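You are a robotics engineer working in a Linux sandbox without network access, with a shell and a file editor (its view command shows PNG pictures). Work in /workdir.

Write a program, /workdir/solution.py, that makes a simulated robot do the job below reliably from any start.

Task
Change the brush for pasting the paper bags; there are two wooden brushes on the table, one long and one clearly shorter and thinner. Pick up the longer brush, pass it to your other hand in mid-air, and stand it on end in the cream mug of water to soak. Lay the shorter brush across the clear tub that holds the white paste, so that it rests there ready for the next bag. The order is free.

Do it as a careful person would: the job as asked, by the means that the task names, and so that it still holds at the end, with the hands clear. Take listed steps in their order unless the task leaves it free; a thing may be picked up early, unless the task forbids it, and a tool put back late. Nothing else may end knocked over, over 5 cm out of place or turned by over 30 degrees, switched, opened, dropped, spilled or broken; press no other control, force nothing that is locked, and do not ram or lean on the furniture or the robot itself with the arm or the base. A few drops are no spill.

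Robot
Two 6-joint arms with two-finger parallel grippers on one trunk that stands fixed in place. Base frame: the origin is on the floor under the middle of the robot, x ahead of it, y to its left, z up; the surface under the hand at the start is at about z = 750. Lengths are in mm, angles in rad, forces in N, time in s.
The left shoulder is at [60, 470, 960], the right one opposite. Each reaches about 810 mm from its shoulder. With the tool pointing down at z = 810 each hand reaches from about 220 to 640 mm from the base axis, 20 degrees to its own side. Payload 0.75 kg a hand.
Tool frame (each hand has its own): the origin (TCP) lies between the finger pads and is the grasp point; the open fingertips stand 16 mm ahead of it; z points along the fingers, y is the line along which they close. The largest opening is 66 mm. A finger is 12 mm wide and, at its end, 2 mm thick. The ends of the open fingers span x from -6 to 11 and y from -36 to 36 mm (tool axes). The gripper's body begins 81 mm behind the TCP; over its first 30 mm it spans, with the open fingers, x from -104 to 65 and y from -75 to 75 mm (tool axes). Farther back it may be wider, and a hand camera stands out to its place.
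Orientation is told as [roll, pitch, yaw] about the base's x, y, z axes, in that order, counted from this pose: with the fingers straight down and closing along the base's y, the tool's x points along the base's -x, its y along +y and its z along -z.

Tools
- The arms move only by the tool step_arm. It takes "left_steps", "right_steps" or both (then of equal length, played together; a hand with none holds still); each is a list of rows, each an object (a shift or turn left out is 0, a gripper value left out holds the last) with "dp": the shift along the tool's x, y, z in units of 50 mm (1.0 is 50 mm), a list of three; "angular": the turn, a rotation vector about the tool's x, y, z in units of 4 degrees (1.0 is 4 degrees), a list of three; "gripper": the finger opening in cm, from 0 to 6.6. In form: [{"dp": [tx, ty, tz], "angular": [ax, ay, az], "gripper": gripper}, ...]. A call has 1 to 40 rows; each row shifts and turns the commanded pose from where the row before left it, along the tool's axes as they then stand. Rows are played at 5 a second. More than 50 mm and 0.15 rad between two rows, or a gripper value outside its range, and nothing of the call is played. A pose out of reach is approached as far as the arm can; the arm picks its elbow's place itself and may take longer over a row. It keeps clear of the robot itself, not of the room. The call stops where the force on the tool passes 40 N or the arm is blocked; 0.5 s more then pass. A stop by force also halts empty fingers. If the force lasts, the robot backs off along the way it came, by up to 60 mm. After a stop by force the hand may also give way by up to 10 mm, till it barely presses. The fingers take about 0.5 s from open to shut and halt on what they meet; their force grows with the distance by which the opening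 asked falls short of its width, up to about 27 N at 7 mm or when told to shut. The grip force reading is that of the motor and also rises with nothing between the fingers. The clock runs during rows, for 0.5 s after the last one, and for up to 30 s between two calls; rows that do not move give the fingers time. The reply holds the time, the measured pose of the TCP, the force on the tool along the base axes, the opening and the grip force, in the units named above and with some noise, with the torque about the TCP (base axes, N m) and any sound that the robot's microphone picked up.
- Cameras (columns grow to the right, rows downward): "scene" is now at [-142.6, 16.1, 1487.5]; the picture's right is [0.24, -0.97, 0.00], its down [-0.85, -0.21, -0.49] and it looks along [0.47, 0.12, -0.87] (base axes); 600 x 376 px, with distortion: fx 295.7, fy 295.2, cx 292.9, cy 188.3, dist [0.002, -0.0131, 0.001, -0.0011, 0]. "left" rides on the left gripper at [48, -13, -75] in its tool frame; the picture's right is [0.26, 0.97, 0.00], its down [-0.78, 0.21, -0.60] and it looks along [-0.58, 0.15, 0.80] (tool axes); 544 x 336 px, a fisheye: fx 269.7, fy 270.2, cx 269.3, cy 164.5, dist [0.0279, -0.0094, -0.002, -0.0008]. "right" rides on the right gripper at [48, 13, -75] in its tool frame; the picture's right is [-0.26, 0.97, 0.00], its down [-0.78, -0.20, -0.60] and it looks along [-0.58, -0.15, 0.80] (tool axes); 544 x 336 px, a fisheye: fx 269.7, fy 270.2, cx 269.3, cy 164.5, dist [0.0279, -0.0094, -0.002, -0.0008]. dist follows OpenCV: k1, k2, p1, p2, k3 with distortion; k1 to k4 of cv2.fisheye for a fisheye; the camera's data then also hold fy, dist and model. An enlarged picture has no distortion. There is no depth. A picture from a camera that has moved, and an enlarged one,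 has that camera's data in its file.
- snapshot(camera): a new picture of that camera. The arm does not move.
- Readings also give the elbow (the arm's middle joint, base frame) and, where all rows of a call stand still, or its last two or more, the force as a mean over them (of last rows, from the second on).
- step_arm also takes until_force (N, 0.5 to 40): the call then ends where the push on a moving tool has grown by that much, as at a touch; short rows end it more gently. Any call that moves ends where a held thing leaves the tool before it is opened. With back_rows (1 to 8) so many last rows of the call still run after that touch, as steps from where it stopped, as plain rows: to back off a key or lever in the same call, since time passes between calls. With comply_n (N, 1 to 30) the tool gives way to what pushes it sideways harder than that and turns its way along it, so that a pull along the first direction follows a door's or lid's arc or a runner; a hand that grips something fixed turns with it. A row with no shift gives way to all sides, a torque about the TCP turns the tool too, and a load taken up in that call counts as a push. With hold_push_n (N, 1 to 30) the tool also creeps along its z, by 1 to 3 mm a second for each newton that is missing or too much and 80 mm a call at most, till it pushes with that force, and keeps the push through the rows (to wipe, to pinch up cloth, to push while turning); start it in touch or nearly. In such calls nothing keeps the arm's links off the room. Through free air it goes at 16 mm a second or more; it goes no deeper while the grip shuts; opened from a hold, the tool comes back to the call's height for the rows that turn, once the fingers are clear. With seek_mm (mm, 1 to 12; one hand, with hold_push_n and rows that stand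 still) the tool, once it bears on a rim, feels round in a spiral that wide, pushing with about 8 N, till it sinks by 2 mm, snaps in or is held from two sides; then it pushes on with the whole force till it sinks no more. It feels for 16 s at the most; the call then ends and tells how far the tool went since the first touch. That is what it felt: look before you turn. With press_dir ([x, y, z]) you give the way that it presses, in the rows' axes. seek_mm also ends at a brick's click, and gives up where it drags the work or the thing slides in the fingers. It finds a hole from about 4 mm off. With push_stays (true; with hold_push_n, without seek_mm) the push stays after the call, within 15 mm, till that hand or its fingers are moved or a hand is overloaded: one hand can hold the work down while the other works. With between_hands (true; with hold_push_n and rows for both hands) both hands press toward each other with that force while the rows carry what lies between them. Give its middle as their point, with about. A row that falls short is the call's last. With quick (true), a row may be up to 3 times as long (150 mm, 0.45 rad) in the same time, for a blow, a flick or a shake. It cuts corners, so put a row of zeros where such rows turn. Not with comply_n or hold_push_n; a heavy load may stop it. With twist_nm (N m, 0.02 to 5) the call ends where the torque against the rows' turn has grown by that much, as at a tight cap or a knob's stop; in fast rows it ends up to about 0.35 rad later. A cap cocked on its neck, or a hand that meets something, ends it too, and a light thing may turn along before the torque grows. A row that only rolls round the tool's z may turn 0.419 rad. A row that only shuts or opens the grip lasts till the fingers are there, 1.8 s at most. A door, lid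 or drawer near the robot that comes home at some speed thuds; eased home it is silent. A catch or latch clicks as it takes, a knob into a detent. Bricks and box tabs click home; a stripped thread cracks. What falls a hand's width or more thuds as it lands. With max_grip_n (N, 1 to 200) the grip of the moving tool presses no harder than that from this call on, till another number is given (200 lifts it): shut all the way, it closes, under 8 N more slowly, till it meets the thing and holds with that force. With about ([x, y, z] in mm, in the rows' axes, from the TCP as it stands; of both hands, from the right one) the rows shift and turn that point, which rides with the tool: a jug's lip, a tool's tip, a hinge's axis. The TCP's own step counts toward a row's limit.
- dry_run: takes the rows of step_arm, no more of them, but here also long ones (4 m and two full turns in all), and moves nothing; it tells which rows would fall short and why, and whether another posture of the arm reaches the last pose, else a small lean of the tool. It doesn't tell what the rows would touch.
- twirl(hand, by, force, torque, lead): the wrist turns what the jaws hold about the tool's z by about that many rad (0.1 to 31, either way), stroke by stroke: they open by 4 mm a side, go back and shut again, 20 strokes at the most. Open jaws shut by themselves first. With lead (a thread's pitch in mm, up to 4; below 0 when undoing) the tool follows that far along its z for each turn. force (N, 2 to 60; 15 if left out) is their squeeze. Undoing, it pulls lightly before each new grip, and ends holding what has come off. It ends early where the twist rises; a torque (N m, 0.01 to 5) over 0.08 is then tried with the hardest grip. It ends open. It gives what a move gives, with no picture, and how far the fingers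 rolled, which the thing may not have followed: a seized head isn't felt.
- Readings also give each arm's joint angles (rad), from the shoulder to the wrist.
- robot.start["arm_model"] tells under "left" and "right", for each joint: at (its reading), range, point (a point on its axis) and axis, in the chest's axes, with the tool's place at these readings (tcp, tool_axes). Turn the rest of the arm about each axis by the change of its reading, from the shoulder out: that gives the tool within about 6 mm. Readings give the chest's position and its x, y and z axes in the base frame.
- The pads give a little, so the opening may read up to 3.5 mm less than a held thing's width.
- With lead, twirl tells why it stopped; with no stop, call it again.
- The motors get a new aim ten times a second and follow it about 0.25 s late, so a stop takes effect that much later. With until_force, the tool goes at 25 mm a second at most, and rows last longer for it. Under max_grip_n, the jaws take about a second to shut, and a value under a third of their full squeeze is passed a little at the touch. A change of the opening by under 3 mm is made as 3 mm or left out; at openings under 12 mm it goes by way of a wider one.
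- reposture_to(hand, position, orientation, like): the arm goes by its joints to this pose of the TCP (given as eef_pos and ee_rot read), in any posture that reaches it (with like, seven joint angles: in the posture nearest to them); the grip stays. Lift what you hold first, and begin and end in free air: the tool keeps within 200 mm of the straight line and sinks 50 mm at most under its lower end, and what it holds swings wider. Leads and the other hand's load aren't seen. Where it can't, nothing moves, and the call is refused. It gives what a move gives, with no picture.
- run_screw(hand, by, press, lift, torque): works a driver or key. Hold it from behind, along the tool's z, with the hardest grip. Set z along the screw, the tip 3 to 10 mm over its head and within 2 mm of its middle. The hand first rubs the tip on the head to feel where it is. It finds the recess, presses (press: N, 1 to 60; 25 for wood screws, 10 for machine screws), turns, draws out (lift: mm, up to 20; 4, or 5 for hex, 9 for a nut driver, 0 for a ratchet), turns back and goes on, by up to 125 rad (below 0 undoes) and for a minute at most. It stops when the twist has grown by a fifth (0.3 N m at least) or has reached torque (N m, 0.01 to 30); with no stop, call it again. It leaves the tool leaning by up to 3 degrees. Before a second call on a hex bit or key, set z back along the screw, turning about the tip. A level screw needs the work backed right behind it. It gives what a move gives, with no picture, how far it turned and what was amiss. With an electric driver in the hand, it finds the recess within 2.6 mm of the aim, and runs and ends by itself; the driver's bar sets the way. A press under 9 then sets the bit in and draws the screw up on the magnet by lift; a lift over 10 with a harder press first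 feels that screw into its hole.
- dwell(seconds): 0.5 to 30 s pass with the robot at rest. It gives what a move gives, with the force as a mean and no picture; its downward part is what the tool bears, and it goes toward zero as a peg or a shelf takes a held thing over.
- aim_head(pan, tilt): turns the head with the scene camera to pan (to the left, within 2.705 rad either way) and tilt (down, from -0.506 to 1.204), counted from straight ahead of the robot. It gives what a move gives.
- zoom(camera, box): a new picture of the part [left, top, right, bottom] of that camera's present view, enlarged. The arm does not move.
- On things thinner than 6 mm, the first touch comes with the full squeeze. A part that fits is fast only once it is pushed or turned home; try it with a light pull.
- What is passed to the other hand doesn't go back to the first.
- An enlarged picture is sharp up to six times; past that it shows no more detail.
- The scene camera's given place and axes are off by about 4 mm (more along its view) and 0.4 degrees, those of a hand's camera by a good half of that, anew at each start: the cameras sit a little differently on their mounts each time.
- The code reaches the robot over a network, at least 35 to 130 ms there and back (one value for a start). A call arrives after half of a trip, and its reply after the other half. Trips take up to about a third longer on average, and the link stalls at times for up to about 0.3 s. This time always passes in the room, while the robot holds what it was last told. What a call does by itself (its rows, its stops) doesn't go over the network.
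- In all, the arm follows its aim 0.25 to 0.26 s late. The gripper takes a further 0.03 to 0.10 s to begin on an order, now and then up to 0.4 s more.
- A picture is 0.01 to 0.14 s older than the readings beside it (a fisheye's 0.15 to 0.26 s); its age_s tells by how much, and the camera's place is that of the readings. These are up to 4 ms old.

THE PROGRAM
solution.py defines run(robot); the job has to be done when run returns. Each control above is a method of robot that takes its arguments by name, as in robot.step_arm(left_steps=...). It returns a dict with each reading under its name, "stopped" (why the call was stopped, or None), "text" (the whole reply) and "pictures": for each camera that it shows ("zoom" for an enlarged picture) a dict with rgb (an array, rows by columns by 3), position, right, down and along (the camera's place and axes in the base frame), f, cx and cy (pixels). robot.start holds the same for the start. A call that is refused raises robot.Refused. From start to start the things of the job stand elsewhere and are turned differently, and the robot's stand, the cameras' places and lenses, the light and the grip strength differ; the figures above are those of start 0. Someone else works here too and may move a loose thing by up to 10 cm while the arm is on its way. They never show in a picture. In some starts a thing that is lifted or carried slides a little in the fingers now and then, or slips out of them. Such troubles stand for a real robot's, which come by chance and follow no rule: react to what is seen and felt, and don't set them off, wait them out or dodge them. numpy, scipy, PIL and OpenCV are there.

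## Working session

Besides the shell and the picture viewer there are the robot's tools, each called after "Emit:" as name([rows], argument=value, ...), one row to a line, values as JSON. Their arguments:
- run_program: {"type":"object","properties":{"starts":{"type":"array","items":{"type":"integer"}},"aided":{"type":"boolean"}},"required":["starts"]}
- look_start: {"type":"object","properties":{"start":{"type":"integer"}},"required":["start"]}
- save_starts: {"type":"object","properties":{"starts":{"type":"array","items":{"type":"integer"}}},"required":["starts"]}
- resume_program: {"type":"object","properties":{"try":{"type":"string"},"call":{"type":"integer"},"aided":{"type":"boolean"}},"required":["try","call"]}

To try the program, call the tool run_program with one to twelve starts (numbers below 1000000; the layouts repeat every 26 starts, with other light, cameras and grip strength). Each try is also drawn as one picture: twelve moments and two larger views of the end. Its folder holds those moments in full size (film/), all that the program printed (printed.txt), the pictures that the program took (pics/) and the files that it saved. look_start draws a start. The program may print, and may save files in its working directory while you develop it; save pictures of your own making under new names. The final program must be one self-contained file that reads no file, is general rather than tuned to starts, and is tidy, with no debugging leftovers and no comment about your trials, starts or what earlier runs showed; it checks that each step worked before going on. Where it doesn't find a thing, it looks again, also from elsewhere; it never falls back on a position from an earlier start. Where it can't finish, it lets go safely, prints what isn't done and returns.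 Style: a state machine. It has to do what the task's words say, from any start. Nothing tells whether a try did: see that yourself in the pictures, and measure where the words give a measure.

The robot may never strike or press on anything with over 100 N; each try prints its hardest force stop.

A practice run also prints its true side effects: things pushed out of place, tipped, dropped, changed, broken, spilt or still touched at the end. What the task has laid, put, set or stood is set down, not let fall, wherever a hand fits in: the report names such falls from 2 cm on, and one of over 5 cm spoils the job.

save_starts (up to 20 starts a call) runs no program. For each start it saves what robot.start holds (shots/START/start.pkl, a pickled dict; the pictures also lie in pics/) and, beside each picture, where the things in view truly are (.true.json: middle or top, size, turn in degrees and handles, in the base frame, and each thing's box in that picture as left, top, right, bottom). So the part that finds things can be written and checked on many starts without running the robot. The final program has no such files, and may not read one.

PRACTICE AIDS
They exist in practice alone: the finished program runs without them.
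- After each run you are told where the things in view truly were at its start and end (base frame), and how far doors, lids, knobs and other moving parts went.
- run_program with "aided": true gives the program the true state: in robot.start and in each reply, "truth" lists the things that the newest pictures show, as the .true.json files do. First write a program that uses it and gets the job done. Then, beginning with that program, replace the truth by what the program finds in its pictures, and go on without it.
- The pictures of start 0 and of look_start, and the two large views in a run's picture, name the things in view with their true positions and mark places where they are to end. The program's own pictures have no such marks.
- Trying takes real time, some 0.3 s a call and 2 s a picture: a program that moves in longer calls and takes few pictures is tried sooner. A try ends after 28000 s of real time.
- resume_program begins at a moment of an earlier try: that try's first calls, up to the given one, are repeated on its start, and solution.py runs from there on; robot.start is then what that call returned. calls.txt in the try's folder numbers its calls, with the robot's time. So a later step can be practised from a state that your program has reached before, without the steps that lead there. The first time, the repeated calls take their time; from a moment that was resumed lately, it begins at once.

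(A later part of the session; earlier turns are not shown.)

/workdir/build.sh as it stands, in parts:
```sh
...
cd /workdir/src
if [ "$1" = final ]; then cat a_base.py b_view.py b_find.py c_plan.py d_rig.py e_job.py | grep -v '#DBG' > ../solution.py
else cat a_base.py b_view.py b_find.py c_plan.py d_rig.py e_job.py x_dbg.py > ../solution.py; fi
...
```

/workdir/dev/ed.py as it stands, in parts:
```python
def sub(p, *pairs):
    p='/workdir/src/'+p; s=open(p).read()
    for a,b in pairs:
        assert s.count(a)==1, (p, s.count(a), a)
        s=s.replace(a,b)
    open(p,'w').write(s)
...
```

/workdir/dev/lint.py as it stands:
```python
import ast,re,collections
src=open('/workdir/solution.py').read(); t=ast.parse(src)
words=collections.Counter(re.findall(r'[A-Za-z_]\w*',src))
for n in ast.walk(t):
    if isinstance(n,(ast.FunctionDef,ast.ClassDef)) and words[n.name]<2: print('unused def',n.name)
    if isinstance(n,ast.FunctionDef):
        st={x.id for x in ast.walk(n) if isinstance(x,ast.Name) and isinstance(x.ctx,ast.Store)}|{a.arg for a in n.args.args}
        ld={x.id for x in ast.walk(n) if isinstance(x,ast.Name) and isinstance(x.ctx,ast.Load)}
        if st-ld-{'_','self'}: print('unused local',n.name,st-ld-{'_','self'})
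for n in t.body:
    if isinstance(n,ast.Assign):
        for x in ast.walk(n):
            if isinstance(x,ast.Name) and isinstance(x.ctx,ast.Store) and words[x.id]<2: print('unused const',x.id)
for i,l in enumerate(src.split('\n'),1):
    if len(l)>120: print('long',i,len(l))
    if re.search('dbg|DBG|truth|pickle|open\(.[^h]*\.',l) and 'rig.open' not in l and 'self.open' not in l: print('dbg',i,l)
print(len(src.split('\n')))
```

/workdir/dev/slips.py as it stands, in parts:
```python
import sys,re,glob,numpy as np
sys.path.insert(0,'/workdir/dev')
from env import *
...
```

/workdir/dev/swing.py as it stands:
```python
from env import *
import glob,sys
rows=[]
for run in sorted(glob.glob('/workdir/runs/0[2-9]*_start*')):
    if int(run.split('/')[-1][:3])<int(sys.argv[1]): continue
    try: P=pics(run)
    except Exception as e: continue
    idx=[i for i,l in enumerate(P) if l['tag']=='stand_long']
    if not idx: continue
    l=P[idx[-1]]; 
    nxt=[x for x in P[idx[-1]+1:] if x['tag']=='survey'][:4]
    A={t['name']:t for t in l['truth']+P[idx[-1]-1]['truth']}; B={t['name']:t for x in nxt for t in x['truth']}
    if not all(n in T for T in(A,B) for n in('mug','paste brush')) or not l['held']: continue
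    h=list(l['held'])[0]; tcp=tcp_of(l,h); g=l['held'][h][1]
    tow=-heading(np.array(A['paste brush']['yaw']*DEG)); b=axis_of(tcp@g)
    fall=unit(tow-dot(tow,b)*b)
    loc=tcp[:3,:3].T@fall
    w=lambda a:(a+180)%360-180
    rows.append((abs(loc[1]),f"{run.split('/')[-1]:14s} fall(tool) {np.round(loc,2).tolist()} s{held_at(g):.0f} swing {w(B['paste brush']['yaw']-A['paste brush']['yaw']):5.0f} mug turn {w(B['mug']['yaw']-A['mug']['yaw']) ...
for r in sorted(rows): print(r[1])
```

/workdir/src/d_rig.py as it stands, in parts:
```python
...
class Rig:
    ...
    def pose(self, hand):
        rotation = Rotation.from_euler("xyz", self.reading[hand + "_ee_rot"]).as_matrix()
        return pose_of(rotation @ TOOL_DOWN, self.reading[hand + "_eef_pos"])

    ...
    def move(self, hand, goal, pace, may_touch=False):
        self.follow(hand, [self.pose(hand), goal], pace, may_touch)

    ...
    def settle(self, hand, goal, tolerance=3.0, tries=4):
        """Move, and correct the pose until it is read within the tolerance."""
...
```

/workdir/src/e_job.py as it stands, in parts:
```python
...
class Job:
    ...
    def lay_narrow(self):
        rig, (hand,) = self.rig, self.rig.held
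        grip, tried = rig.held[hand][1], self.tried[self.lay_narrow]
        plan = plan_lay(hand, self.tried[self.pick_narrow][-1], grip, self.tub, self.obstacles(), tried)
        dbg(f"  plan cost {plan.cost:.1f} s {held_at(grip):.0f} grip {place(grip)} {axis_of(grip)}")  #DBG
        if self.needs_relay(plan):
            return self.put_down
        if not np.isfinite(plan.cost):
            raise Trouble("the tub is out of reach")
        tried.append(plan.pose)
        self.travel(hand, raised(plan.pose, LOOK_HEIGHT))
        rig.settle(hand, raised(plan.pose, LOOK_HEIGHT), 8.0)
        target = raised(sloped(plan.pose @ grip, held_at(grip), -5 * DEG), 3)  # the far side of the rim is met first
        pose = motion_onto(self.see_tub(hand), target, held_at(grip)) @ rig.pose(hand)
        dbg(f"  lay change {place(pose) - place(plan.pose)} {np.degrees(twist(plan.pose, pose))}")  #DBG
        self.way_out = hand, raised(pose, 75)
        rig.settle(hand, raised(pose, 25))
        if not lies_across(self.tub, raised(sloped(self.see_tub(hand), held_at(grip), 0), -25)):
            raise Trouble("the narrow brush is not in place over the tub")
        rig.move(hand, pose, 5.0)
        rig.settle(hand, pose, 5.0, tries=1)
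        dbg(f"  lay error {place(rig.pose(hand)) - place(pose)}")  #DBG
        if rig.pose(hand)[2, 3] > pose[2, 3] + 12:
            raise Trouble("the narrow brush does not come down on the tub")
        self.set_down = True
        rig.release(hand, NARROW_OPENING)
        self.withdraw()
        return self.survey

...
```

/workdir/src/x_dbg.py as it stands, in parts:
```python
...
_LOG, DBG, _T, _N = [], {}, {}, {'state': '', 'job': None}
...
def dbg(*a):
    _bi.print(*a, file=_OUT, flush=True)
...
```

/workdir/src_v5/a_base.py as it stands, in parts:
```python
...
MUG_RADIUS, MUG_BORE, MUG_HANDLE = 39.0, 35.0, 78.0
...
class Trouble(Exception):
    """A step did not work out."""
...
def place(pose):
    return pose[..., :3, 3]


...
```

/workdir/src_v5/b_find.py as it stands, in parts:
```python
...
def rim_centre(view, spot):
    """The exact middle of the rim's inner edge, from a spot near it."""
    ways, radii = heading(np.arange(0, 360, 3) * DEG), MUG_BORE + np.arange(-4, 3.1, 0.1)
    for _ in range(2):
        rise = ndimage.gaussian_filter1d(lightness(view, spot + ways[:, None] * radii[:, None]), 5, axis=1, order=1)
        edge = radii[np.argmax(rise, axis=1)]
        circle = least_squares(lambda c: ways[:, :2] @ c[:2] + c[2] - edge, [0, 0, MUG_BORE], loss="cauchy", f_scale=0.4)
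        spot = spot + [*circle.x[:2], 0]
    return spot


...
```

Emit:
resume_program(try="035_start177", call=84, aided=true)

```text
start 177: the program ran to its end; ended at 156 s after 12 calls; force stops 0; side effects: none; picture: runs/036_start177/film.png
truly, at the start (base frame, mm): paste brush middle [414.0, 163.0, 811.0], turned 64.0 degrees; mug middle [475.0, -87.0, 797.0], turned -176.0 degrees; narrow brush middle [243.0, 82.0, 755.0], turned 109.0 degrees; paste tub middle [429.0, 164.0, 778.0], turned -81.0 degrees; bone folder middle [442.0, -189.0, 753.0], turned -18.0 degrees; starch paste middle [424.0, 177.0, 769.0]; half-made paper bag middle [368.0, 458.0, 754.0]; card mat middle [375.0, 462.0, 750.0], its own corners [[238.0, 691.0, 750.0], [226.0, 238.0, 750.0], [509.0, 251.0, 750.0], [525.0, 668.0, 750.0]], 100% lying open; paper sheet under the former middle [366.0, 492.0, 751.0], its own corners [[213.0, 718.0, 750.0], [224.0, 249.0, 751.0], [519.0, 289.0, 751.0], [508.0, 710.0, 750.0]], 100% lying open; cardboard former middle [453.0, 459.0, 753.0], turned -90.0 degrees; spare blank middle [681.0, -34.0, 751.0], its own corners [[551.0, 178.0, 751.0], [546.0, -242.0, 751.0], [811.0, -245.0, 751.0], [816.0, 175.0, 751.0]], 100% lying open; spare blank middle [683.0, -37.0, 752.0], its own corners [[555.0, 175.0, 752.0], [546.0, -245.0, 752.0], [811.0, -250.0, 752.0], [820.0, 170.0, 752.0]], 100% lying open; spare blank middle [683.0, -35.0, 750.0], its own corners [[556.0, 178.0, 750.0], [546.0, -242.0, 750.0], [811.0, -248.0, 751.0], [821.0, 171.0, 750.0]], 100% lying open; spare blank middle [684.0, -28.0, 751.0], its own corners [[549.0, 181.0, 751.0], [554.0, -239.0, 751.0], [819.0, -236.0, 751.0], [814.0, 184.0,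 751.0]], 100% lying open; spare blank middle [687.0, -40.0, 750.0], its own corners [[550.0, 167.0, 750.0], [561.0, -253.0, 750.0], [825.0, -246.0, 750.0], [814.0, 174.0, 750.0]], 100% lying open; spare blank middle [689.0, -28.0, 751.0], its own corners [[553.0, 180.0, 751.0], [560.0, -240.0, 751.0], [825.0, -235.0, 751.0], [818.0, 185.0, 751.0]], 100% lying open
truly, at the end (base frame, mm): paste brush middle [555.0, -101.0, 900.0], turned 173.0 degrees; mug middle [475.0, -87.0, 797.0], turned -176.0 degrees; narrow brush middle [417.0, 161.0, 810.0], turned 0.0 degrees; paste tub middle [428.0, 164.0, 778.0], turned -81.0 degrees; starch paste middle [427.0, 174.0, 770.0]; cardboard former middle [453.0, 459.0, 753.0], turned -90.0 degrees; half-made paper bag middle [368.0, 458.0, 754.0]; card mat middle [375.0, 462.0, 750.0], its own corners [[238.0, 691.0, 750.0], [226.0, 238.0, 750.0], [509.0, 251.0, 750.0], [525.0, 668.0, 750.0]], 100% lying open; small paper sheet middle [731.0, 273.0, 751.0], its own corners [[655.0, 342.0, 751.0], [648.0, 212.0, 751.0], [808.0, 203.0, 751.0], [815.0, 333.0, 751.0]], 100% lying open; spare blank middle [684.0, -28.0, 751.0], its own corners [[549.0, 181.0, 751.0], [554.0, -239.0, 751.0], [819.0, -236.0, 751.0], [814.0, 184.0, 751.0]], 100% lying open; small paper sheet middle [733.0, 274.0, 751.0], its own corners [[653.0, 339.0, 751.0], [654.0, 209.0, 751.0], [814.0, 210.0, 751.0], [813.0, 340.0, 751.0]], 100% lying open; spare blank middle [681.0, -34.0, 751.0], its own corners [[551.0, 178.0, 751.0], [546.0, -242.0, 751.0], [811.0, -245.0, 751.0], [816.0, 175.0, 751.0]], 100% lying open; small paper sheet middle [735.0, 277.0, 751.0], its own corners [[654.0, 340.0, 751.0], [656.0, 210.0, 751.0], [816.0, 213.0, 751.0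], [814.0, 343.0, 751.0]], 100% lying open; small paper sheet middle [738.0, 269.0, 750.0], its own corners [[660.0, 337.0, 750.0], [656.0, 207.0, 750.0], [815.0, 202.0, 750.0], [820.0, 332.0, 750.0]], 100% lying open; spare blank middle [689.0, -28.0, 751.0], its own corners [[553.0, 180.0, 751.0], [560.0, -240.0, 751.0], [825.0, -235.0, 751.0], [818.0, 185.0, 751.0]], 100% lying open; spare blank middle [683.0, -35.0, 750.0], its own corners [[556.0, 178.0, 750.0], [546.0, -242.0, 750.0], [811.0, -248.0, 751.0], [821.0, 171.0, 750.0]], 100% lying open
start 143.2 [429.9 165.7 846.5] paste [425.0, 176.0, 769.0] 794.0 nb [414.0, 165.0, 837.0] [810.0, 864.0]
down 145.8 [433.9 162.9 827.2] paste [426.0, 175.0, 770.0] 794.0 nb [418.0, 162.0, 817.0] [799.0, 834.0]
open16 147.4 [433.1 163.4 827.2] paste [427.0, 174.0, 770.0] 794.0 nb [417.0, 161.0, 810.0] [805.0, 815.0]
open26 149.6 [433.2 163.3 827.3] paste [427.0, 174.0, 770.0] 794.0 nb [417.0, 161.0, 810.0] [805.0, 815.0]
up 152.1 [426.5 169.2 875.2] paste [427.0, 174.0, 770.0] 794.0 nb [417.0, 161.0, 810.0] [805.0, 815.0]
dwell 155.8 [427.1 168.6 877.6] paste [427.0, 174.0, 770.0] 794.0 nb [417.0, 161.0, 810.0] [805.0, 815.0]
```

```bash
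cd /workdir && python3 - <<'E'
import sys; sys.path.insert(0,'/workdir/dev')
from ed import *
sub('e_job.py',
('''        rig.move(hand, pose, 5.0)
        rig.settle(hand, pose, 5.0, tries=1)
        dbg(f"  lay error {place(rig.pose(hand)) - place(pose)}")  #DBG
        if rig.pose(hand)[2, 3] > pose[2, 3] + 12:
            raise Trouble("the narrow brush does not come down on the tub")
''','''        for _ in range(2):  # no fine corrections here: a held brush that bears on the rim stirs the paste
            rig.move(hand, pose, 5.0)
            dbg(f"  lay error {place(rig.pose(hand)) - place(pose)}")  #DBG
            if rig.pose(hand)[2, 3] < pose[2, 3] + 8:
                break
        else:
            raise Trouble("the narrow brush does not come down on the tub")
'''))
sub('b_find.py',
('''        circle = least_squares(lambda c: ways[:, :2] @ c[:2] + c[2] - edge, [0, 0, MUG_BORE], loss="cauchy", f_scale=0.4)
''','''        circle = least_squares(lambda c: ways[:, :2] @ c[:2] + c[2] - edge, [0, 0, MUG_BORE],
                               loss="cauchy", f_scale=0.4)
'''))
E
./build.sh final && python3 dev/lint.py 2>/dev/null; ./build.sh; grep -n -B8 -A22 TROUBLE runs/035_start149/dbg.txt | cut -c1-170
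```

```text
1571 ../solution.py
1572
1653 ../solution.py
138-      t119 l n2 p[262.1  51.8 957.1] q[ -57   15   92  -20   63 -141] F[-1  5  1] w37.6 g0.0 
139-      t124 l n26 p[235.2 -23.2 848.6] q[-66  43  65 -12  75  21] F[-6 15  0] w37.6 g0.1 
140-      t126 l n5 p[230.6 -22.9 833.7] q[-67  44  67 -12  73  22] F[ 2 -3  6] w37.6 g0.0 
141-    pic#24 left
142-    measure n33 whole[0 1] misfit 5.1 bias 0.12 d [ 0.3 -5.  -4.5] a [-0.1 -2.6]
143-  standoff 65.0 error [ 2.3  5.1 -0. ] moved [5.8 0.3 3.3]
144-      t128 l n6 p[228.  -20.  796.1] q[-67  47  69 -12  68  22] F[0 0 5] w37.6 g0.1 
145-    pic#25 left
146:  TROUBLE the left hand's camera does not find the narrow brush
147-STATE recover t128 cpu9
148-      t130 l n8 p[234.5 -15.6 823.7] q[-66  45  66 -12  75  22] F[ 1 -4 -8] w37.6 g0.0 
149-STATE survey t130 cpu9
150-      t135 l n20 p[ 341.7  476.3 1079.8] q[  3 -15 102  -3  93   3] F[13  0  5] w37.6 g0.1 
151-    pic#26 zoom
152-    pic#27 zoom
153-    pic#28 zoom
154-    pic#29 zoom
155-    mug share 0.88 ring 0.96
156-    tub score 0.88 paste 1.00 4850
157-    standing score 1.00 towards 336 veer 0 lean 34
158-    handle 1 narrow brush n58 whole[1 1] tufts[1.  0.1] misfit 43.5 bias 0.03 mid[247.7  52.9 755. ] yaw111.0 el0.0
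159-    handle 1 narrow brush n58 whole[1 1] tufts[0.1 1. ] misfit 2.4 bias -0.13 mid[270.2  -5.9 755. ] yaw-69.0 el0.0
160-  mug [395.4 -77.7 845. ] 3 TRUE [379.0, -80.0, 797.0] yaw-177.0 foot750.0
161-  tub [374.1 164.8 806. ] 96 TRUE [379.0, 164.0, 778.0] yaw-81.0 foot750.0
162-  long mid[ 453.8 -103.7  898.4] yaw156.0 el-56.0 TRUE [458.0, -106.0, 902.0] yaw156.0 el57 foot755.0
163-  narrow mid[270.2  -5.9 755. ] yaw-69.0 el0.0 TRUE [275.0, -8.0, 755.0] yaw-70.0 el1 foot748.0
164-STATE pick_narrow t135 cpu10
165-  plan left cost 1.8+1.4 s 135 z [ 0.  -0.3 -1. ]
166-      t140 l n2 p[ 340.7  476.5 1079.6] q[  3 -15 102  -3  93   3] F[10  0  3] w37.6 g0.0 
167-      t144 l n19 p[272.3  14.  846.2] q[-63  29  92  -6  46   8] F[-6 13  3] w37.6 g0.1 
168-      t146 l n5 p[271.5   3.5 830.5] q[-64  32  91  -7  43  10] F[-4 10  4] w37.6 g0.0 
```

Emit:
run_program(starts=[210,214,219,222,227,228,229,233,211,217,232,221], aided=true)

```text
start 210: the program ran to its end; ended at 169 s after 108 calls; force stops 0; side effects: none; picture: runs/037_start210/film.png
truly, at the start (base frame, mm): paste brush middle [414.0, 163.0, 811.0], turned 64.0 degrees; mug middle [424.0, -69.0, 797.0], turned 30.0 degrees; narrow brush middle [243.0, 45.0, 755.0], turned -113.0 degrees; paste tub middle [429.0, 163.0, 778.0], turned -81.0 degrees; starch paste middle [424.0, 177.0, 769.0]; bone folder middle [442.0, -189.0, 753.0], turned -18.0 degrees; half-made paper bag middle [368.0, 458.0, 754.0]; card mat middle [375.0, 462.0, 750.0], its own corners [[238.0, 691.0, 750.0], [226.0, 238.0, 750.0], [509.0, 251.0, 750.0], [525.0, 668.0, 750.0]], 100% lying open; cardboard former middle [453.0, 459.0, 753.0], turned -90.0 degrees; paper sheet under the former middle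 [366.0, 492.0, 751.0], its own corners [[213.0, 718.0, 750.0], [224.0, 249.0, 751.0], [519.0, 289.0, 751.0], [508.0, 710.0, 750.0]], 100% lying open
truly, at the end (base frame, mm): paste brush middle [471.0, -100.0, 901.0], turned 160.0 degrees; mug middle [424.0, -69.0, 797.0], turned 30.0 degrees; narrow brush middle [420.0, 165.0, 810.0], turned 9.0 degrees; paste tub middle [429.0, 164.0, 778.0], turned -81.0 degrees; half-made paper bag middle [368.0, 458.0, 754.0]; paper sheet under the former middle [366.0, 492.0, 751.0], its own corners [[213.0, 718.0, 750.0], [224.0, 249.0, 751.0], [519.0, 289.0, 751.0], [508.0, 710.0, 750.0]], 100% lying open; card mat middle [375.0, 462.0, 750.0], its own corners [[238.0, 691.0, 750.0], [226.0, 238.0, 750.0], [509.0, 251.0, 750.0], [525.0, 668.0, 750.0]], 100% lying open; cardboard former middle [453.0, 459.0, 753.0], turned -90.0 degrees; starch paste middle [430.0, 170.0, 770.0]; bone folder middle [442.0, -189.0, 753.0], turned -18.0 degrees
pick_narrow: the narrow brush is no longer where it was
Done.

start 214: the program ran to its end; ended at 163 s after 104 calls; force stops 0; side effects: none; picture: runs/037_start214/film.png
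truly, at the start (base frame, mm): paste brush middle [414.0, 163.0, 811.0], turned 64.0 degrees; mug middle [440.0, -48.0, 797.0], turned -90.0 degrees; narrow brush middle [238.0, 90.0, 755.0], turned -76.0 degrees; paste tub middle [429.0, 163.0, 778.0], turned -81.0 degrees; starch paste middle [424.0, 177.0, 769.0]; bone folder middle [442.0, -189.0, 753.0], turned -18.0 degrees
truly, at the end (base frame, mm): paste brush middle [504.0, -39.0, 898.0], turned 174.0 degrees; mug middle [440.0, -48.0, 797.0], turned -90.0 degrees; narrow brush middle [414.0, 161.0, 810.0], turned 10.0 degrees; paste tub middle [429.0, 164.0, 778.0], turned -81.0 degrees; half-made paper bag middle [368.0, 458.0, 754.0]; paper sheet under the former middle [366.0, 492.0, 751.0], its own corners [[213.0, 718.0, 750.0], [224.0, 249.0, 751.0], [519.0, 289.0, 751.0], [508.0, 710.0, 750.0]], 100% lying open; card mat middle [375.0, 462.0, 750.0], its own corners [[238.0, 691.0, 750.0], [226.0, 238.0, 750.0], [509.0, 251.0, 750.0], [525.0, 668.0, 750.0]], 100% lying open; cardboard former middle [453.0, 459.0, 753.0], turned -90.0 degrees; starch paste middle [429.0, 171.0, 770.0]
Done.

start 219: the program ran to its end; ended at 142 s after 90 calls; force stops 0; side effects: none; picture: runs/037_start219/film.png
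truly, at the start (base frame, mm): paste brush middle [414.0, 163.0, 811.0], turned 64.0 degrees; mug middle [463.0, -100.0, 797.0], turned 177.0 degrees; narrow brush middle [234.0, 76.0, 755.0], turned 100.0 degrees; paste tub middle [429.0, 164.0, 778.0], turned -81.0 degrees; starch paste middle [424.0, 177.0, 769.0]; half-made paper bag middle [368.0, 458.0, 754.0]; card mat middle [375.0, 462.0, 750.0], its own corners [[238.0, 691.0, 750.0], [226.0, 238.0, 750.0], [509.0, 251.0, 750.0], [525.0, 668.0, 750.0]], 100% lying open; cardboard former middle [453.0, 459.0, 753.0], turned -90.0 degrees; paper sheet under the former middle [366.0, 492.0, 751.0], its own corners [[213.0, 718.0, 750.0], [224.0, 249.0, 751.0], [519.0, 289.0, 751.0], [508.0, 710.0, 750.0]], 100% lying open; bone folder middle [442.0, -189.0, 753.0], turned -18.0 degrees; small paper sheet middle [731.0, 273.0, 751.0], its own corners [[655.0, 342.0, 751.0], [648.0, 212.0, 751.0], [808.0, 203.0, 751.0], [815.0, 333.0, 751.0]], 100% lying open
truly, at the end (base frame, mm): paste brush middle [526.0, -148.0, 902.0], turned 136.0 degrees; mug middle [463.0, -100.0, 797.0], turned 177.0 degrees; narrow brush middle [412.0, 159.0, 810.0], turned 18.0 degrees; paste tub middle [428.0, 164.0, 778.0], turned -81.0 degrees; half-made paper bag middle [368.0, 458.0, 754.0]; paper sheet under the former middle [366.0, 492.0, 751.0], its own corners [[213.0, 718.0, 750.0], [224.0, 249.0, 751.0], [519.0, 289.0, 751.0], [508.0, 710.0, 750.0]], 100% lying open; card mat middle [375.0, 462.0, 750.0], its own corners [[238.0, 691.0, 750.0], [226.0, 238.0, 750.0], [509.0, 251.0, 750.0], [525.0, 668.0, 750.0]], 100% lying open; cardboard former middle [453.0, 459.0, 753.0], turned -90.0 degrees; starch paste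 middle [420.0, 179.0, 770.0]; bone folder middle [442.0, -189.0, 753.0], turned -18.0 degrees
Done.

start 222: the program ran to its end; ended at 155 s after 99 calls; force stops 0; side effects: none; picture: runs/037_start222/film.png
truly, at the start (base frame, mm): paste brush middle [414.0, 163.0, 811.0], turned 64.0 degrees; mug middle [384.0, -75.0, 797.0], turned -109.0 degrees; narrow brush middle [243.0, 78.0, 755.0], turned -94.0 degrees; paste tub middle [429.0, 163.0, 778.0], turned -81.0 degrees; bone folder middle [442.0, -189.0, 753.0], turned -18.0 degrees; starch paste middle [424.0, 177.0, 769.0]
truly, at the end (base frame, mm): paste brush middle [454.0, -59.0, 898.0], turned 179.0 degrees; mug middle [384.0, -75.0, 797.0], turned -109.0 degrees; narrow brush middle [422.0, 166.0, 810.0], turned 8.0 degrees; paste tub middle [429.0, 164.0, 778.0], turned -81.0 degrees; half-made paper bag middle [368.0, 458.0, 754.0]; paper sheet under the former middle [366.0, 492.0, 751.0], its own corners [[213.0, 718.0, 750.0], [224.0, 249.0, 751.0], [519.0, 289.0, 751.0], [508.0, 710.0, 750.0]], 100% lying open; card mat middle [375.0, 462.0, 750.0], its own corners [[238.0, 691.0, 750.0], [226.0, 238.0, 750.0], [509.0, 251.0, 750.0], [525.0, 668.0, 750.0]], 100% lying open; cardboard former middle [453.0, 459.0, 753.0], turned -90.0 degrees; starch paste middle [426.0, 175.0, 769.0]
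Done.

start 227: the program ran to its end; ended at 183 s after 120 calls; force stops 0; side effects: none; picture: runs/037_start227/film.png
truly, at the start (base frame, mm): paste brush middle [364.0, 163.0, 811.0], turned 64.0 degrees; mug middle [379.0, -80.0, 797.0], turned -177.0 degrees; narrow brush middle [216.0, -20.0, 755.0], turned -78.0 degrees; paste tub middle [379.0, 164.0, 778.0], turned -81.0 degrees; bone folder middle [392.0, -189.0, 753.0], turned -18.0 degrees; starch paste middle [374.0, 177.0, 769.0]; cardboard former middle [403.0, 459.0, 753.0], turned -90.0 degrees; half-made paper bag middle [318.0, 458.0, 754.0]; card mat middle [325.0, 462.0, 750.0], its own corners [[188.0, 691.0, 750.0], [176.0, 238.0, 750.0], [459.0, 251.0, 750.0], [475.0, 668.0, 750.0]], 100% lying open; paper sheet under the former middle [316.0, 492.0, 751.0], its own corners [[163.0, 718.0, 750.0], [174.0, 249.0, 751.0], [469.0, 289.0, 751.0], [458.0, 710.0, 750.0]], 100% lying open; spare blank middle [631.0, -34.0, 751.0], its own corners [[501.0, 178.0, 751.0], [496.0, -242.0, 751.0], [761.0, -245.0, 751.0], [766.0, 175.0, 751.0]], 100% lying open; spare blank middle [633.0, -37.0, 752.0], its own corners [[505.0, 175.0, 752.0], [496.0, -245.0, 752.0], [761.0, -250.0, 752.0], [770.0, 170.0, 752.0]], 100% lying open; spare blank middle [633.0, -35.0, 750.0], its own corners [[506.0, 178.0, 750.0], [496.0, -242.0, 750.0], [761.0, -248.0, 751.0], [771.0, 171.0, 750.0]], 100% lying open; spare blank middle [634.0, -28.0, 751.0], its own corners [[499.0, 181.0, 751.0], [504.0, -239.0, 751.0], [769.0, -236.0, 751.0], [764.0, 184.0, 751.0]], 100% lying open; spare blank middle [637.0, -40.0, 750.0], its own corners [[500.0, 167.0, 750.0], [511.0, -253.0, 750.0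], [775.0, -246.0, 750.0], [764.0, 174.0, 750.0]], 100% lying open; spare blank middle [639.0, -28.0, 751.0], its own corners [[503.0, 180.0, 751.0], [510.0, -240.0, 751.0], [775.0, -235.0, 751.0], [768.0, 185.0, 751.0]], 100% lying open
truly, at the end (base frame, mm): paste brush middle [459.0, -100.0, 903.0], turned 157.0 degrees; mug middle [379.0, -80.0, 797.0], turned -177.0 degrees; narrow brush middle [378.0, 165.0, 810.0], turned -4.0 degrees; paste tub middle [379.0, 164.0, 778.0], turned -81.0 degrees; half-made paper bag middle [318.0, 458.0, 754.0]; card mat middle [325.0, 462.0, 750.0], its own corners [[188.0, 691.0, 750.0], [176.0, 238.0, 750.0], [459.0, 251.0, 750.0], [475.0, 668.0, 750.0]], 100% lying open; paper sheet under the former middle [316.0, 492.0, 751.0], its own corners [[163.0, 718.0, 750.0], [174.0, 249.0, 751.0], [469.0, 289.0, 751.0], [458.0, 710.0, 750.0]], 100% lying open; cardboard former middle [403.0, 459.0, 753.0], turned -90.0 degrees; starch paste middle [381.0, 168.0, 771.0]; bone folder middle [392.0, -189.0, 753.0], turned -18.0 degrees
pick_narrow: the narrow brush is no longer where it was
Done.

start 228: the program ran to its end; ended at 177 s after 104 calls; force stops 0; side effects: none; picture: runs/037_start228/film.png
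truly, at the start (base frame, mm): paste brush middle [414.0, 163.0, 811.0], turned 64.0 degrees; mug middle [391.0, -78.0, 797.0], turned -31.0 degrees; narrow brush middle [249.0, 42.0, 755.0], turned 105.0 degrees; paste tub middle [429.0, 164.0, 778.0], turned -81.0 degrees; starch paste middle [424.0, 177.0, 769.0]; bone folder middle [442.0, -189.0, 753.0], turned -18.0 degrees; half-made paper bag middle [368.0, 458.0, 754.0]
truly, at the end (base frame, mm): paste brush middle [433.0, -99.0, 898.0], turned 155.0 degrees; mug middle [391.0, -78.0, 797.0], turned -31.0 degrees; narrow brush middle [410.0, 157.0, 810.0], turned 9.0 degrees; paste tub middle [429.0, 164.0, 778.0], turned -81.0 degrees; half-made paper bag middle [368.0, 458.0, 754.0]; paper sheet under the former middle [366.0, 492.0, 751.0], its own corners [[213.0, 718.0, 750.0], [224.0, 249.0, 751.0], [519.0, 289.0, 751.0], [508.0, 710.0, 750.0]], 100% lying open; card mat middle [375.0, 462.0, 750.0], its own corners [[238.0, 691.0, 750.0], [226.0, 238.0, 750.0], [509.0, 251.0, 750.0], [525.0, 668.0, 750.0]], 100% lying open; cardboard former middle [453.0, 459.0, 753.0], turned -90.0 degrees; starch paste middle [425.0, 176.0, 769.0]; bone folder middle [442.0, -189.0, 753.0], turned -18.0 degrees
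Done.

start 229: the program ran to its end; ended at 152 s after 92 calls; force stops 0; side effects: none; picture: runs/037_start229/film.png
truly, at the start (base frame, mm): paste brush middle [414.0, 163.0, 811.0], turned 64.0 degrees; mug middle [475.0, -87.0, 797.0], turned -176.0 degrees; narrow brush middle [243.0, 81.0, 755.0], turned 109.0 degrees; paste tub middle [429.0, 163.0, 778.0], turned -81.0 degrees; starch paste middle [424.0, 177.0, 769.0]; bone folder middle [442.0, -189.0, 753.0], turned -18.0 degrees; half-made paper bag middle [368.0, 458.0, 754.0]; card mat middle [375.0, 462.0, 750.0], its own corners [[238.0, 691.0, 750.0], [226.0, 238.0, 750.0], [509.0, 251.0, 750.0], [525.0, 668.0, 750.0]], 100% lying open; cardboard former middle [453.0, 459.0, 753.0], turned -90.0 degrees; paper sheet under the former middle [366.0, 492.0, 751.0], its own corners [[213.0, 718.0, 750.0], [224.0, 249.0, 751.0], [519.0, 289.0, 751.0], [508.0, 710.0, 750.0]], 100% lying open; spare blank middle [681.0, -34.0, 751.0], its own corners [[551.0, 178.0, 751.0], [546.0, -242.0, 751.0], [811.0, -245.0, 751.0], [816.0, 175.0, 751.0]], 100% lying open; spare blank middle [683.0, -38.0, 752.0], its own corners [[555.0, 175.0, 752.0], [546.0, -245.0, 752.0], [811.0, -250.0, 752.0], [820.0, 170.0, 752.0]], 100% lying open; spare blank middle [683.0, -35.0, 750.0], its own corners [[556.0, 178.0, 750.0], [546.0, -242.0, 750.0], [811.0, -249.0, 751.0], [821.0, 171.0, 750.0]], 100% lying open; spare blank middle [684.0, -28.0, 751.0], its own corners [[549.0, 181.0, 751.0], [554.0, -239.0, 751.0], [819.0, -237.0, 751.0], [814.0, 183.0, 751.0]], 100% lying open; spare blank middle [687.0, -40.0, 750.0], its own corners [[550.0, 166.0, 750.0], [560.0, -253.0, 750.0],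 [825.0, -247.0, 750.0], [814.0, 173.0, 750.0]], 100% lying open; spare blank middle [689.0, -28.0, 751.0], its own corners [[553.0, 180.0, 751.0], [560.0, -240.0, 751.0], [825.0, -236.0, 751.0], [818.0, 184.0, 751.0]], 100% lying open
truly, at the end (base frame, mm): paste brush middle [549.0, -118.0, 898.0], turned 148.0 degrees; mug middle [475.0, -87.0, 797.0], turned -176.0 degrees; narrow brush middle [417.0, 160.0, 810.0], turned -1.0 degrees; paste tub middle [428.0, 164.0, 778.0], turned -81.0 degrees; half-made paper bag middle [368.0, 458.0, 754.0]; paper sheet under the former middle [366.0, 492.0, 751.0], its own corners [[213.0, 718.0, 750.0], [224.0, 249.0, 751.0], [519.0, 289.0, 751.0], [508.0, 710.0, 750.0]], 100% lying open; card mat middle [375.0, 462.0, 750.0], its own corners [[238.0, 691.0, 750.0], [226.0, 238.0, 750.0], [509.0, 251.0, 750.0], [525.0, 668.0, 750.0]], 100% lying open; cardboard former middle [453.0, 459.0, 753.0], turned -90.0 degrees; starch paste middle [427.0, 174.0, 770.0]; bone folder middle [442.0, -189.0, 753.0], turned -18.0 degrees
Done.

start 233: the program ran to its end; ended at 191 s after 118 calls; force stops 0; side effects: none; picture: runs/037_start233/film.png
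truly, at the start (base frame, mm): paste brush middle [414.0, 163.0, 811.0], turned 64.0 degrees; mug middle [461.0, -67.0, 797.0], turned -17.0 degrees; narrow brush middle [250.0, 41.0, 755.0], turned -89.0 degrees; paste tub middle [429.0, 164.0, 778.0], turned -81.0 degrees; bone folder middle [442.0, -189.0, 753.0], turned -18.0 degrees; starch paste middle [424.0, 177.0, 769.0]; half-made paper bag middle [368.0, 458.0, 754.0]; card mat middle [375.0, 462.0, 750.0], its own corners [[238.0, 691.0, 750.0], [226.0, 238.0, 750.0], [509.0, 251.0, 750.0], [525.0, 668.0, 750.0]], 100% lying open; cardboard former middle [453.0, 459.0, 753.0], turned -90.0 degrees; paper sheet under the former middle [366.0, 492.0, 751.0], its own corners [[213.0, 718.0, 750.0], [224.0, 249.0, 751.0], [519.0, 289.0, 751.0], [508.0, 710.0, 750.0]], 100% lying open; spare blank middle [681.0, -34.0, 751.0], its own corners [[551.0, 178.0, 751.0], [546.0, -242.0, 751.0], [811.0, -245.0, 751.0], [816.0, 175.0, 751.0]], 100% lying open; spare blank middle [683.0, -37.0, 752.0], its own corners [[555.0, 175.0, 752.0], [546.0, -245.0, 752.0], [811.0, -250.0, 752.0], [820.0, 170.0, 752.0]], 100% lying open; spare blank middle [683.0, -35.0, 750.0], its own corners [[556.0, 178.0, 750.0], [546.0, -242.0, 750.0], [811.0, -248.0, 751.0], [821.0, 171.0, 750.0]], 100% lying open; spare blank middle [684.0, -28.0, 751.0], its own corners [[549.0, 181.0, 751.0], [554.0, -239.0, 751.0], [819.0, -236.0, 751.0], [814.0, 184.0, 751.0]], 100% lying open; spare blank middle [687.0, -40.0, 750.0], its own corners [[550.0, 167.0, 750.0], [561.0, -253.0, 750.0], [825.0, -246.0, 750.0], [814.0, 174.0, 750.0]], 100% lying open; spare blank middle [689.0, -28.0, 751.0], its own corners [[553.0, 180.0, 751.0], [560.0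, -240.0, 751.0], [825.0, -235.0, 751.0], [818.0, 185.0, 751.0]], 100% lying open
truly, at the end (base frame, mm): paste brush middle [505.0, -84.0, 898.0], turned 159.0 degrees; mug middle [461.0, -67.0, 797.0], turned -17.0 degrees; narrow brush middle [414.0, 161.0, 810.0], turned 9.0 degrees; paste tub middle [429.0, 164.0, 778.0], turned -81.0 degrees; half-made paper bag middle [368.0, 458.0, 754.0]; paper sheet under the former middle [366.0, 492.0, 751.0], its own corners [[213.0, 718.0, 750.0], [224.0, 249.0, 751.0], [519.0, 289.0, 751.0], [508.0, 710.0, 750.0]], 100% lying open; card mat middle [375.0, 462.0, 750.0], its own corners [[238.0, 691.0, 750.0], [226.0, 238.0, 750.0], [509.0, 251.0, 750.0], [525.0, 668.0, 750.0]], 100% lying open; cardboard former middle [453.0, 459.0, 753.0], turned -90.0 degrees; starch paste middle [430.0, 170.0, 771.0]; bone folder middle [442.0, -189.0, 753.0], turned -18.0 degrees
pick_narrow: the narrow brush slipped out of the left hand
Done.

start 211: the program ran to its end; ended at 148 s after 88 calls; force stops 0; side effects: none; picture: runs/037_start211/film.png
truly, at the start (base frame, mm): paste brush middle [264.0, 338.0, 811.0], turned 109.0 degrees; mug middle [412.0, 158.0, 797.0], turned -135.0 degrees; narrow brush middle [239.0, 183.0, 755.0], turned 138.0 degrees; paste tub middle [282.0, 349.0, 778.0], turned -35.0 degrees; starch paste middle [273.0, 355.0, 769.0]; cardboard former middle [67.0, 574.0, 753.0], turned -45.0 degrees; card mat middle [9.0, 521.0, 750.0], its own corners [[-249.0, 586.0, 750.0], [63.0, 258.0, 750.0], [253.0, 467.0, 750.0], [-30.0, 773.0, 750.0]], 100% lying open; paper sheet under the former middle [-18.0, 536.0, 751.0], its own corners [[-286.0, 587.0,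 750.0], [53.0, 264.0, 751.0], [233.0, 501.0, 751.0], [-72.0, 791.0, 750.0]], 100% lying open; small paper sheet middle [395.0, 639.0, 751.0], its own corners [[292.0, 634.0, 751.0], [379.0, 537.0, 751.0], [498.0, 644.0, 751.0], [411.0, 741.0, 751.0]], 100% lying open; small paper sheet middle [395.0, 642.0, 751.0], its own corners [[293.0, 630.0, 751.0], [386.0, 539.0, 751.0], [498.0, 653.0, 751.0], [405.0, 744.0, 751.0]], 100% lying open; small paper sheet middle [395.0, 644.0, 751.0], its own corners [[293.0, 632.0, 751.0], [386.0, 542.0, 751.0], [497.0, 657.0, 751.0], [404.0, 747.0, 751.0]], 100% lying open; small paper sheet middle [402.0, 641.0, 750.0], its own corners [[299.0, 634.0, 750.0], [388.0, 539.0, 750.0], [505.0, 648.0, 750.0], [416.0, 744.0, 750.0]], 100% lying open; spare blank middle [574.0, 393.0, 751.0], its own corners [[331.0, 446.0, 751.0], [631.0, 152.0, 751.0], [817.0, 341.0, 751.0], [517.0, 635.0, 751.0]], 100% lying open; spare blank middle [578.0, 397.0, 751.0], its own corners [[334.0, 447.0, 751.0], [637.0, 156.0, 751.0], [821.0, 346.0, 751.0], [519.0, 638.0, 751.0]], 100% lying open; spare blank middle [576.0, 387.0, 751.0], its own corners [[335.0, 445.0, 751.0], [628.0, 145.0, 751.0], [818.0, 330.0, 751.0], [524.0, 630.0, 751.0]], 100% lying open; spare blank middle [579.0, 388.0, 750.0], its own corners [[338.0, 448.0, 750.0], [628.0, 144.0, 750.0], [820.0, 327.0, 751.0], [530.0, 631.0, 750.0]], 100% lying open
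truly, at the end (base frame, mm): paste brush middle [464.0, 119.0, 899.0], turned 130.0 degrees; mug middle [415.0, 158.0, 797.0], turned -132.0 degrees; narrow brush middle [279.0, 346.0, 810.0], turned -131.0 degrees; paste tub middle [282.0, 349.0, 778.0], turned -35.0 degrees; starch paste middle [273.0, 355.0, 769.0]; small paper sheet middle [395.0, 639.0, 751.0], its own corners [[292.0, 634.0, 751.0], [379.0, 537.0, 751.0], [498.0, 644.0, 751.0], [411.0, 741.0, 751.0]], 100% lying open; small paper sheet middle [395.0, 642.0, 751.0], its own corners [[293.0, 630.0, 751.0], [386.0, 539.0, 751.0], [498.0, 653.0, 751.0], [405.0, 744.0, 751.0]], 100% lying open; small paper sheet middle [395.0, 644.0, 751.0], its own corners [[293.0, 632.0, 751.0], [386.0, 542.0, 751.0], [497.0, 657.0, 751.0], [404.0, 747.0, 751.0]], 100% lying open; small paper sheet middle [402.0, 641.0, 750.0], its own corners [[299.0, 634.0, 750.0], [388.0, 539.0, 750.0], [505.0, 648.0, 750.0], [416.0, 744.0, 750.0]], 100% lying open; small paper sheet middle [398.0, 647.0, 750.0], its own corners [[296.0, 631.0, 750.0], [393.0, 544.0, 750.0], [500.0, 663.0, 750.0], [403.0, 750.0, 750.0]], 100% lying open; spare blank middle [574.0, 393.0, 751.0], its own corners [[331.0, 446.0, 751.0], [631.0, 152.0, 751.0], [817.0, 341.0, 751.0], [517.0, 635.0, 751.0]], 100% lying open; spare blank middle [578.0, 397.0, 751.0], its own corners [[334.0, 447.0, 751.0], [637.0, 156.0, 751.0], [821.0, 346.0, 751.0], [519.0, 638.0, 751.0]], 100% lying open; spare blank middle [576.0, 387.0, 751.0], its own corners [[335.0, 445.0, 751.0], [628.0, 145.0, 751.0], [818.0, 330.0, 751.0], [524.0, 630.0, 751.0]], 100% lying open; spare blank middle [579.0, 388.0, 750.0], its own corners [[338.0, 448.0, 750.0], [628.0, 144.0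, 750.0], [820.0, 327.0, 751.0], [530.0, 631.0, 750.0]], 100% lying open; spare blank middle [580.0, 386.0, 752.0], its own corners [[339.0, 446.0, 752.0], [630.0, 142.0, 752.0], [821.0, 326.0, 752.0], [530.0, 629.0, 752.0]], 100% lying open; spare blank middle [585.0, 387.0, 750.0], its own corners [[341.0, 436.0, 750.0], [646.0, 147.0, 750.0], [829.0, 339.0, 750.0], [524.0, 628.0, 750.0]], 100% lying open
Done.

start 217: the program ran to its end; ended at 146 s after 95 calls; force stops 0; side effects: none; picture: runs/037_start217/film.png
truly, at the start (base frame, mm): paste brush middle [408.0, -178.0, 811.0], turned 19.0 degrees; mug middle [258.0, -360.0, 797.0], turned -135.0 degrees; narrow brush middle [257.0, -181.0, 755.0], turned 50.0 degrees; paste tub middle [419.0, -187.0, 778.0], turned -126.0 degrees; starch paste middle [425.0, -175.0, 769.0]; bone folder middle [179.0, -446.0, 753.0], turned -63.0 degrees; spare blank middle [456.0, -509.0, 752.0], its own corners [[516.0, -268.0, 752.0], [213.0, -559.0, 752.0], [397.0, -750.0, 752.0], [700.0, -459.0, 752.0]], 100% lying open; spare blank middle [458.0, -505.0, 751.0], its own corners [[516.0, -264.0, 751.0], [215.0, -557.0, 751.0], [400.0, -747.0, 751.0], [701.0, -454.0, 751.0]], 100% lying open; spare blank middle [458.0, -508.0, 750.0], its own corners [[519.0, -267.0, 750.0], [215.0, -557.0, 750.0], [398.0, -749.0, 751.0], [702.0, -459.0, 750.0]], 100% lying open; spare blank middle [464.0, -503.0, 751.0], its own corners [[516.0, -261.0, 751.0], [223.0, -561.0, 751.0], [412.0, -746.0, 751.0], [706.0, -446.0, 751.0]], 100% lying open; spare blank middle [458.0, -514.0, 750.0], its own corners [[506.0, -271.0, 750.0], [217.0, -575.0, 750.0], [410.0, -758.0, 750.0], [699.0, -453.0,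 750.0]], 100% lying open; spare blank middle [468.0, -507.0, 751.0], its own corners [[518.0, -264.0, 751.0], [226.0, -566.0, 751.0], [417.0, -750.0, 751.0], [709.0, -448.0, 751.0]], 100% lying open; half-made paper bag middle [584.0, 64.0, 754.0]; card mat middle [592.0, 62.0, 750.0], its own corners [[657.0, 320.0, 750.0], [328.0, 8.0, 750.0], [538.0, -182.0, 750.0], [844.0, 101.0, 750.0]], 100% lying open; paper sheet under the former middle [606.0, 89.0, 751.0], its own corners [[658.0, 357.0, 750.0], [335.0, 18.0, 751.0], [572.0, -162.0, 751.0], [861.0, 143.0, 750.0]], 100% lying open
truly, at the end (base frame, mm): paste brush middle [335.0, -353.0, 898.0], turned 172.0 degrees; mug middle [258.0, -360.0, 797.0], turned -135.0 degrees; narrow brush middle [413.0, -182.0, 810.0], turned -36.0 degrees; paste tub middle [419.0, -187.0, 778.0], turned -126.0 degrees; spare blank middle [456.0, -509.0, 752.0], its own corners [[516.0, -268.0, 752.0], [213.0, -559.0, 752.0], [397.0, -750.0, 752.0], [700.0, -459.0, 752.0]], 100% lying open; spare blank middle [458.0, -505.0, 751.0], its own corners [[516.0, -264.0, 751.0], [215.0, -557.0, 751.0], [400.0, -747.0, 751.0], [701.0, -454.0, 751.0]], 100% lying open; spare blank middle [458.0, -508.0, 750.0], its own corners [[519.0, -267.0, 750.0], [215.0, -557.0, 750.0], [398.0, -749.0, 751.0], [702.0, -459.0, 750.0]], 100% lying open; spare blank middle [458.0, -514.0, 750.0], its own corners [[506.0, -271.0, 750.0], [217.0, -575.0, 750.0], [410.0, -758.0, 750.0], [699.0, -453.0, 750.0]], 100% lying open; spare blank middle [464.0, -503.0, 751.0], its own corners [[516.0, -261.0, 751.0], [223.0, -561.0, 751.0], [412.0, -746.0, 751.0], [706.0, -446.0, 751.0]], 100% lying open; spare blank middle [468.0, -507.0, 751.0], its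 own corners [[518.0, -264.0, 751.0], [226.0, -566.0, 751.0], [417.0, -750.0, 751.0], [709.0, -448.0, 751.0]], 100% lying open; bone folder middle [179.0, -446.0, 753.0], turned -63.0 degrees; starch paste middle [423.0, -188.0, 771.0]
Done.

start 232: the program ran to its end; ended at 152 s after 87 calls; force stops 0; side effects: none; picture: runs/037_start232/film.png
truly, at the start (base frame, mm): paste brush middle [614.0, 163.0, 811.0], turned 64.0 degrees; mug middle [639.0, -74.0, 797.0], turned 169.0 degrees; narrow brush middle [463.0, -25.0, 755.0], turned 58.0 degrees; paste tub middle [629.0, 164.0, 778.0], turned -81.0 degrees; bone folder middle [642.0, -189.0, 753.0], turned -18.0 degrees; paper offcut middle [573.0, 931.0, 747.0], its own corners [[417.0, 966.0, 738.0], [665.0, 833.0, 750.0], [701.0, 914.0, 750.0], [509.0, 1010.0, 733.0]], 100% lying open
truly, at the end (base frame, mm): paste brush middle [664.0, -143.0, 903.0], turned 102.0 degrees; mug middle [639.0, -74.0, 797.0], turned 169.0 degrees; narrow brush middle [653.0, 184.0, 810.0], turned 178.0 degrees; paste tub middle [629.0, 164.0, 778.0], turned -81.0 degrees; paper sheet under the former middle [566.0, 492.0, 751.0], its own corners [[413.0, 718.0, 750.0], [424.0, 249.0, 751.0], [719.0, 289.0, 751.0], [708.0, 710.0, 750.0]], 100% lying open; half-made paper bag middle [568.0, 458.0, 754.0]; card mat middle [575.0, 462.0, 750.0], its own corners [[438.0, 691.0, 750.0], [426.0, 238.0, 750.0], [709.0, 251.0, 750.0], [725.0, 668.0, 750.0]], 100% lying open
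Done.

start 221: the program ran to its end; ended at 150 s after 96 calls; force stops 0; side effects: none; picture: runs/037_start221/film.png
truly, at the start (base frame, mm): paste brush middle [514.0, 163.0, 811.0], turned 64.0 degrees; mug middle [525.0, -75.0, 797.0], turned -75.0 degrees; narrow brush middle [357.0, 110.0, 755.0], turned 110.0 degrees; paste tub middle [529.0, 163.0, 778.0], turned -81.0 degrees; starch paste middle [524.0, 177.0, 769.0]; half-made paper bag middle [468.0, 458.0, 754.0]; bone folder middle [542.0, -189.0, 753.0], turned -18.0 degrees; card mat middle [475.0, 462.0, 750.0], its own corners [[338.0, 691.0, 750.0], [326.0, 238.0, 750.0], [609.0, 251.0, 750.0], [625.0, 668.0, 750.0]], 100% lying open; paper sheet under the former middle [466.0, 492.0, 751.0], its own corners [[313.0, 718.0, 750.0], [324.0, 249.0, 751.0], [619.0, 289.0, 751.0], [608.0, 710.0, 750.0]], 100% lying open
truly, at the end (base frame, mm): paste brush middle [543.0, -119.0, 902.0], turned 115.0 degrees; mug middle [525.0, -75.0, 797.0], turned -75.0 degrees; narrow brush middle [515.0, 158.0, 810.0], turned 20.0 degrees; paste tub middle [528.0, 164.0, 778.0], turned -81.0 degrees; half-made paper bag middle [468.0, 458.0, 754.0]; paper sheet under the former middle [466.0, 492.0, 751.0], its own corners [[313.0, 718.0, 750.0], [324.0, 249.0, 751.0], [619.0, 289.0, 751.0], [608.0, 710.0, 750.0]], 100% lying open; card mat middle [475.0, 462.0, 750.0], its own corners [[338.0, 691.0, 750.0], [326.0, 238.0, 750.0], [609.0, 251.0, 750.0], [625.0, 668.0, 750.0]], 100% lying open; cardboard former middle [553.0, 459.0, 753.0], turned -90.0 degrees
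Done.
```

```bash
cd /workdir && for s in 210 214 219 222 227 228 229 233 211 217 232 221; do echo -n "$s: "; grep -E "PASTE|lay error|TROUBLE" runs/037_start$s/dbg.txt | sed -E 's/ +PASTE \(\[.*\], ([0-9]+).0\)/top\1/' | cut -c1-70 | tr '\n' ';'; echo; done; cd dev; python3 swing.py 37; grep -B9 -A3 TROUBLE ../runs/037_start233/dbg.txt | cut -c1-150
```

```text
210: top794;top794;  TROUBLE the narrow brush is no longer where it was;  lay error [0.4 1.  0.7];top798;
214: top794;top794;  lay error [ 3.9 -1.6  6.1];top796;
219: top794;top794;  lay error [-0.  -1.3  1. ];top795;
222: top794;top794;  lay error [-0.6  0.3  1. ];
227: top794;top794;  TROUBLE the narrow brush is no longer where it was;  lay error [ 0.7 -1.7  0.8];top799;
228: top794;top794;  lay error [ 2.  -0.3  4.1];
229: top794;top794;  lay error [ 0.6 -0.3  2.1];top794;
233: top794;top796;  TROUBLE the narrow brush slipped out of the left hand;  lay error [ 0.3 -0.1  1.2];top798;
211: top794;  lay error [ 0.7 -0.8 -0.4];
217: top794;top797;  lay error [ 0.9 -0.7  2.7];top802;
232: top794;  lay error [ 1.2 -1.4  2.1];
221: top794;  lay error [ 0.8 -0.1  2.6];
037_start232   fall(tool) [0.01, 0.85, -0.52] s115 swing   -11 mug turn    0 shift 0 z 903.0
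037_start221   fall(tool) [-0.12, 0.9, -0.41] s151 swing   -10 mug turn    0 shift 0 z 902.0
037_start214   fall(tool) [0.01, 0.94, 0.33] s106 swing     0 mug turn    0 shift 0 z 898.0
037_start219   fall(tool) [-0.12, 0.96, -0.24] s123 swing    -5 mug turn    0 shift 0 z 902.0
037_start227   fall(tool) [0.02, 0.97, -0.24] s158 swing    -4 mug turn    0 shift 0 z 903.0
037_start211   fall(tool) [0.01, 0.99, 0.16] s116 swing    -3 mug turn    0 shift 0 z 899.0
037_start217   fall(tool) [0.08, 0.99, 0.14] s119 swing    -2 mug turn    0 shift 0 z 898.0
037_start233   fall(tool) [0.02, 0.99, 0.13] s100 swing     1 mug turn    0 shift 0 z 898.0
037_start222   fall(tool) [0.07, 1.0, -0.02] s124 swing     4 mug turn    0 shift 0 z 898.0
037_start229   fall(tool) [0.01, 1.0, -0.07] s120 swing     6 mug turn    0 shift 0 z 898.0
037_start228   fall(tool) [-0.04, 1.0, -0.05] s116 swing    -2 mug turn    0 shift 0 z 898.0
037_start210   fall(tool) [0.01, 1.0, -0.02] s114 swing     0 mug turn    0 shift 0 z 901.0
      t118 l n6 p[254.1  39.3 767.2] q[-64  40  87  -4  54  32] F[ 2 -3  5] w26.3 g0.1 
      t119 l n4 p[254.   39.3 765.4] q[-64  41  87  -4  54  32] F[ 2 -2  9] w26.3 g0.1 
      t120 l n4 p[254.2  39.3 765.3] q[-64  41  87  -4  54  31] F[ 2 -1 14] w25.9 g0.1 
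    pic#24 left
    measure n33 whole[0 1] misfit 8.3 bias 0.06 d [ 0.5  1.  -0.6] a [-0.1  1.3]
  standoff 0 error [-0.  -3.4 -0.6] moved [-0.7  7.7  0.2]
      t122 l n2 p[256.1  39.  764.7] q[-64  41  87  -4  54  32] F[ 1  1 11] w8.5 g20.1 
      t125 l n12 p[251.8  45.4 834.5] q[-64  34  85  -4  66  31] F[-4  9 -1] w0.0 g15.8 stopped in row 11 (left hand): the held thing left the tool; t
   TEXT time: 124.9 | left_eef_pos: [251.8, 45.4, 834.5] | left_ee_rot: [-0.094, 0.033, -1.633] | left_ft_force: [-4.4, 9.2, -0.8] | left_wrist_torque
  TROUBLE the narrow brush slipped out of the left hand
STATE recover t125 cpu9
      t126 l n2 p[251.7  45.2 834.4] q[-64  34  85  -4  66  31] F[ 2 -5  1] w25.9 g0.1 
      t128 l n5 p[253.6  43.9 834.3] q[-64  34  85  -4  65  31] F[-2  1 -5] w25.9 g0.1 
```

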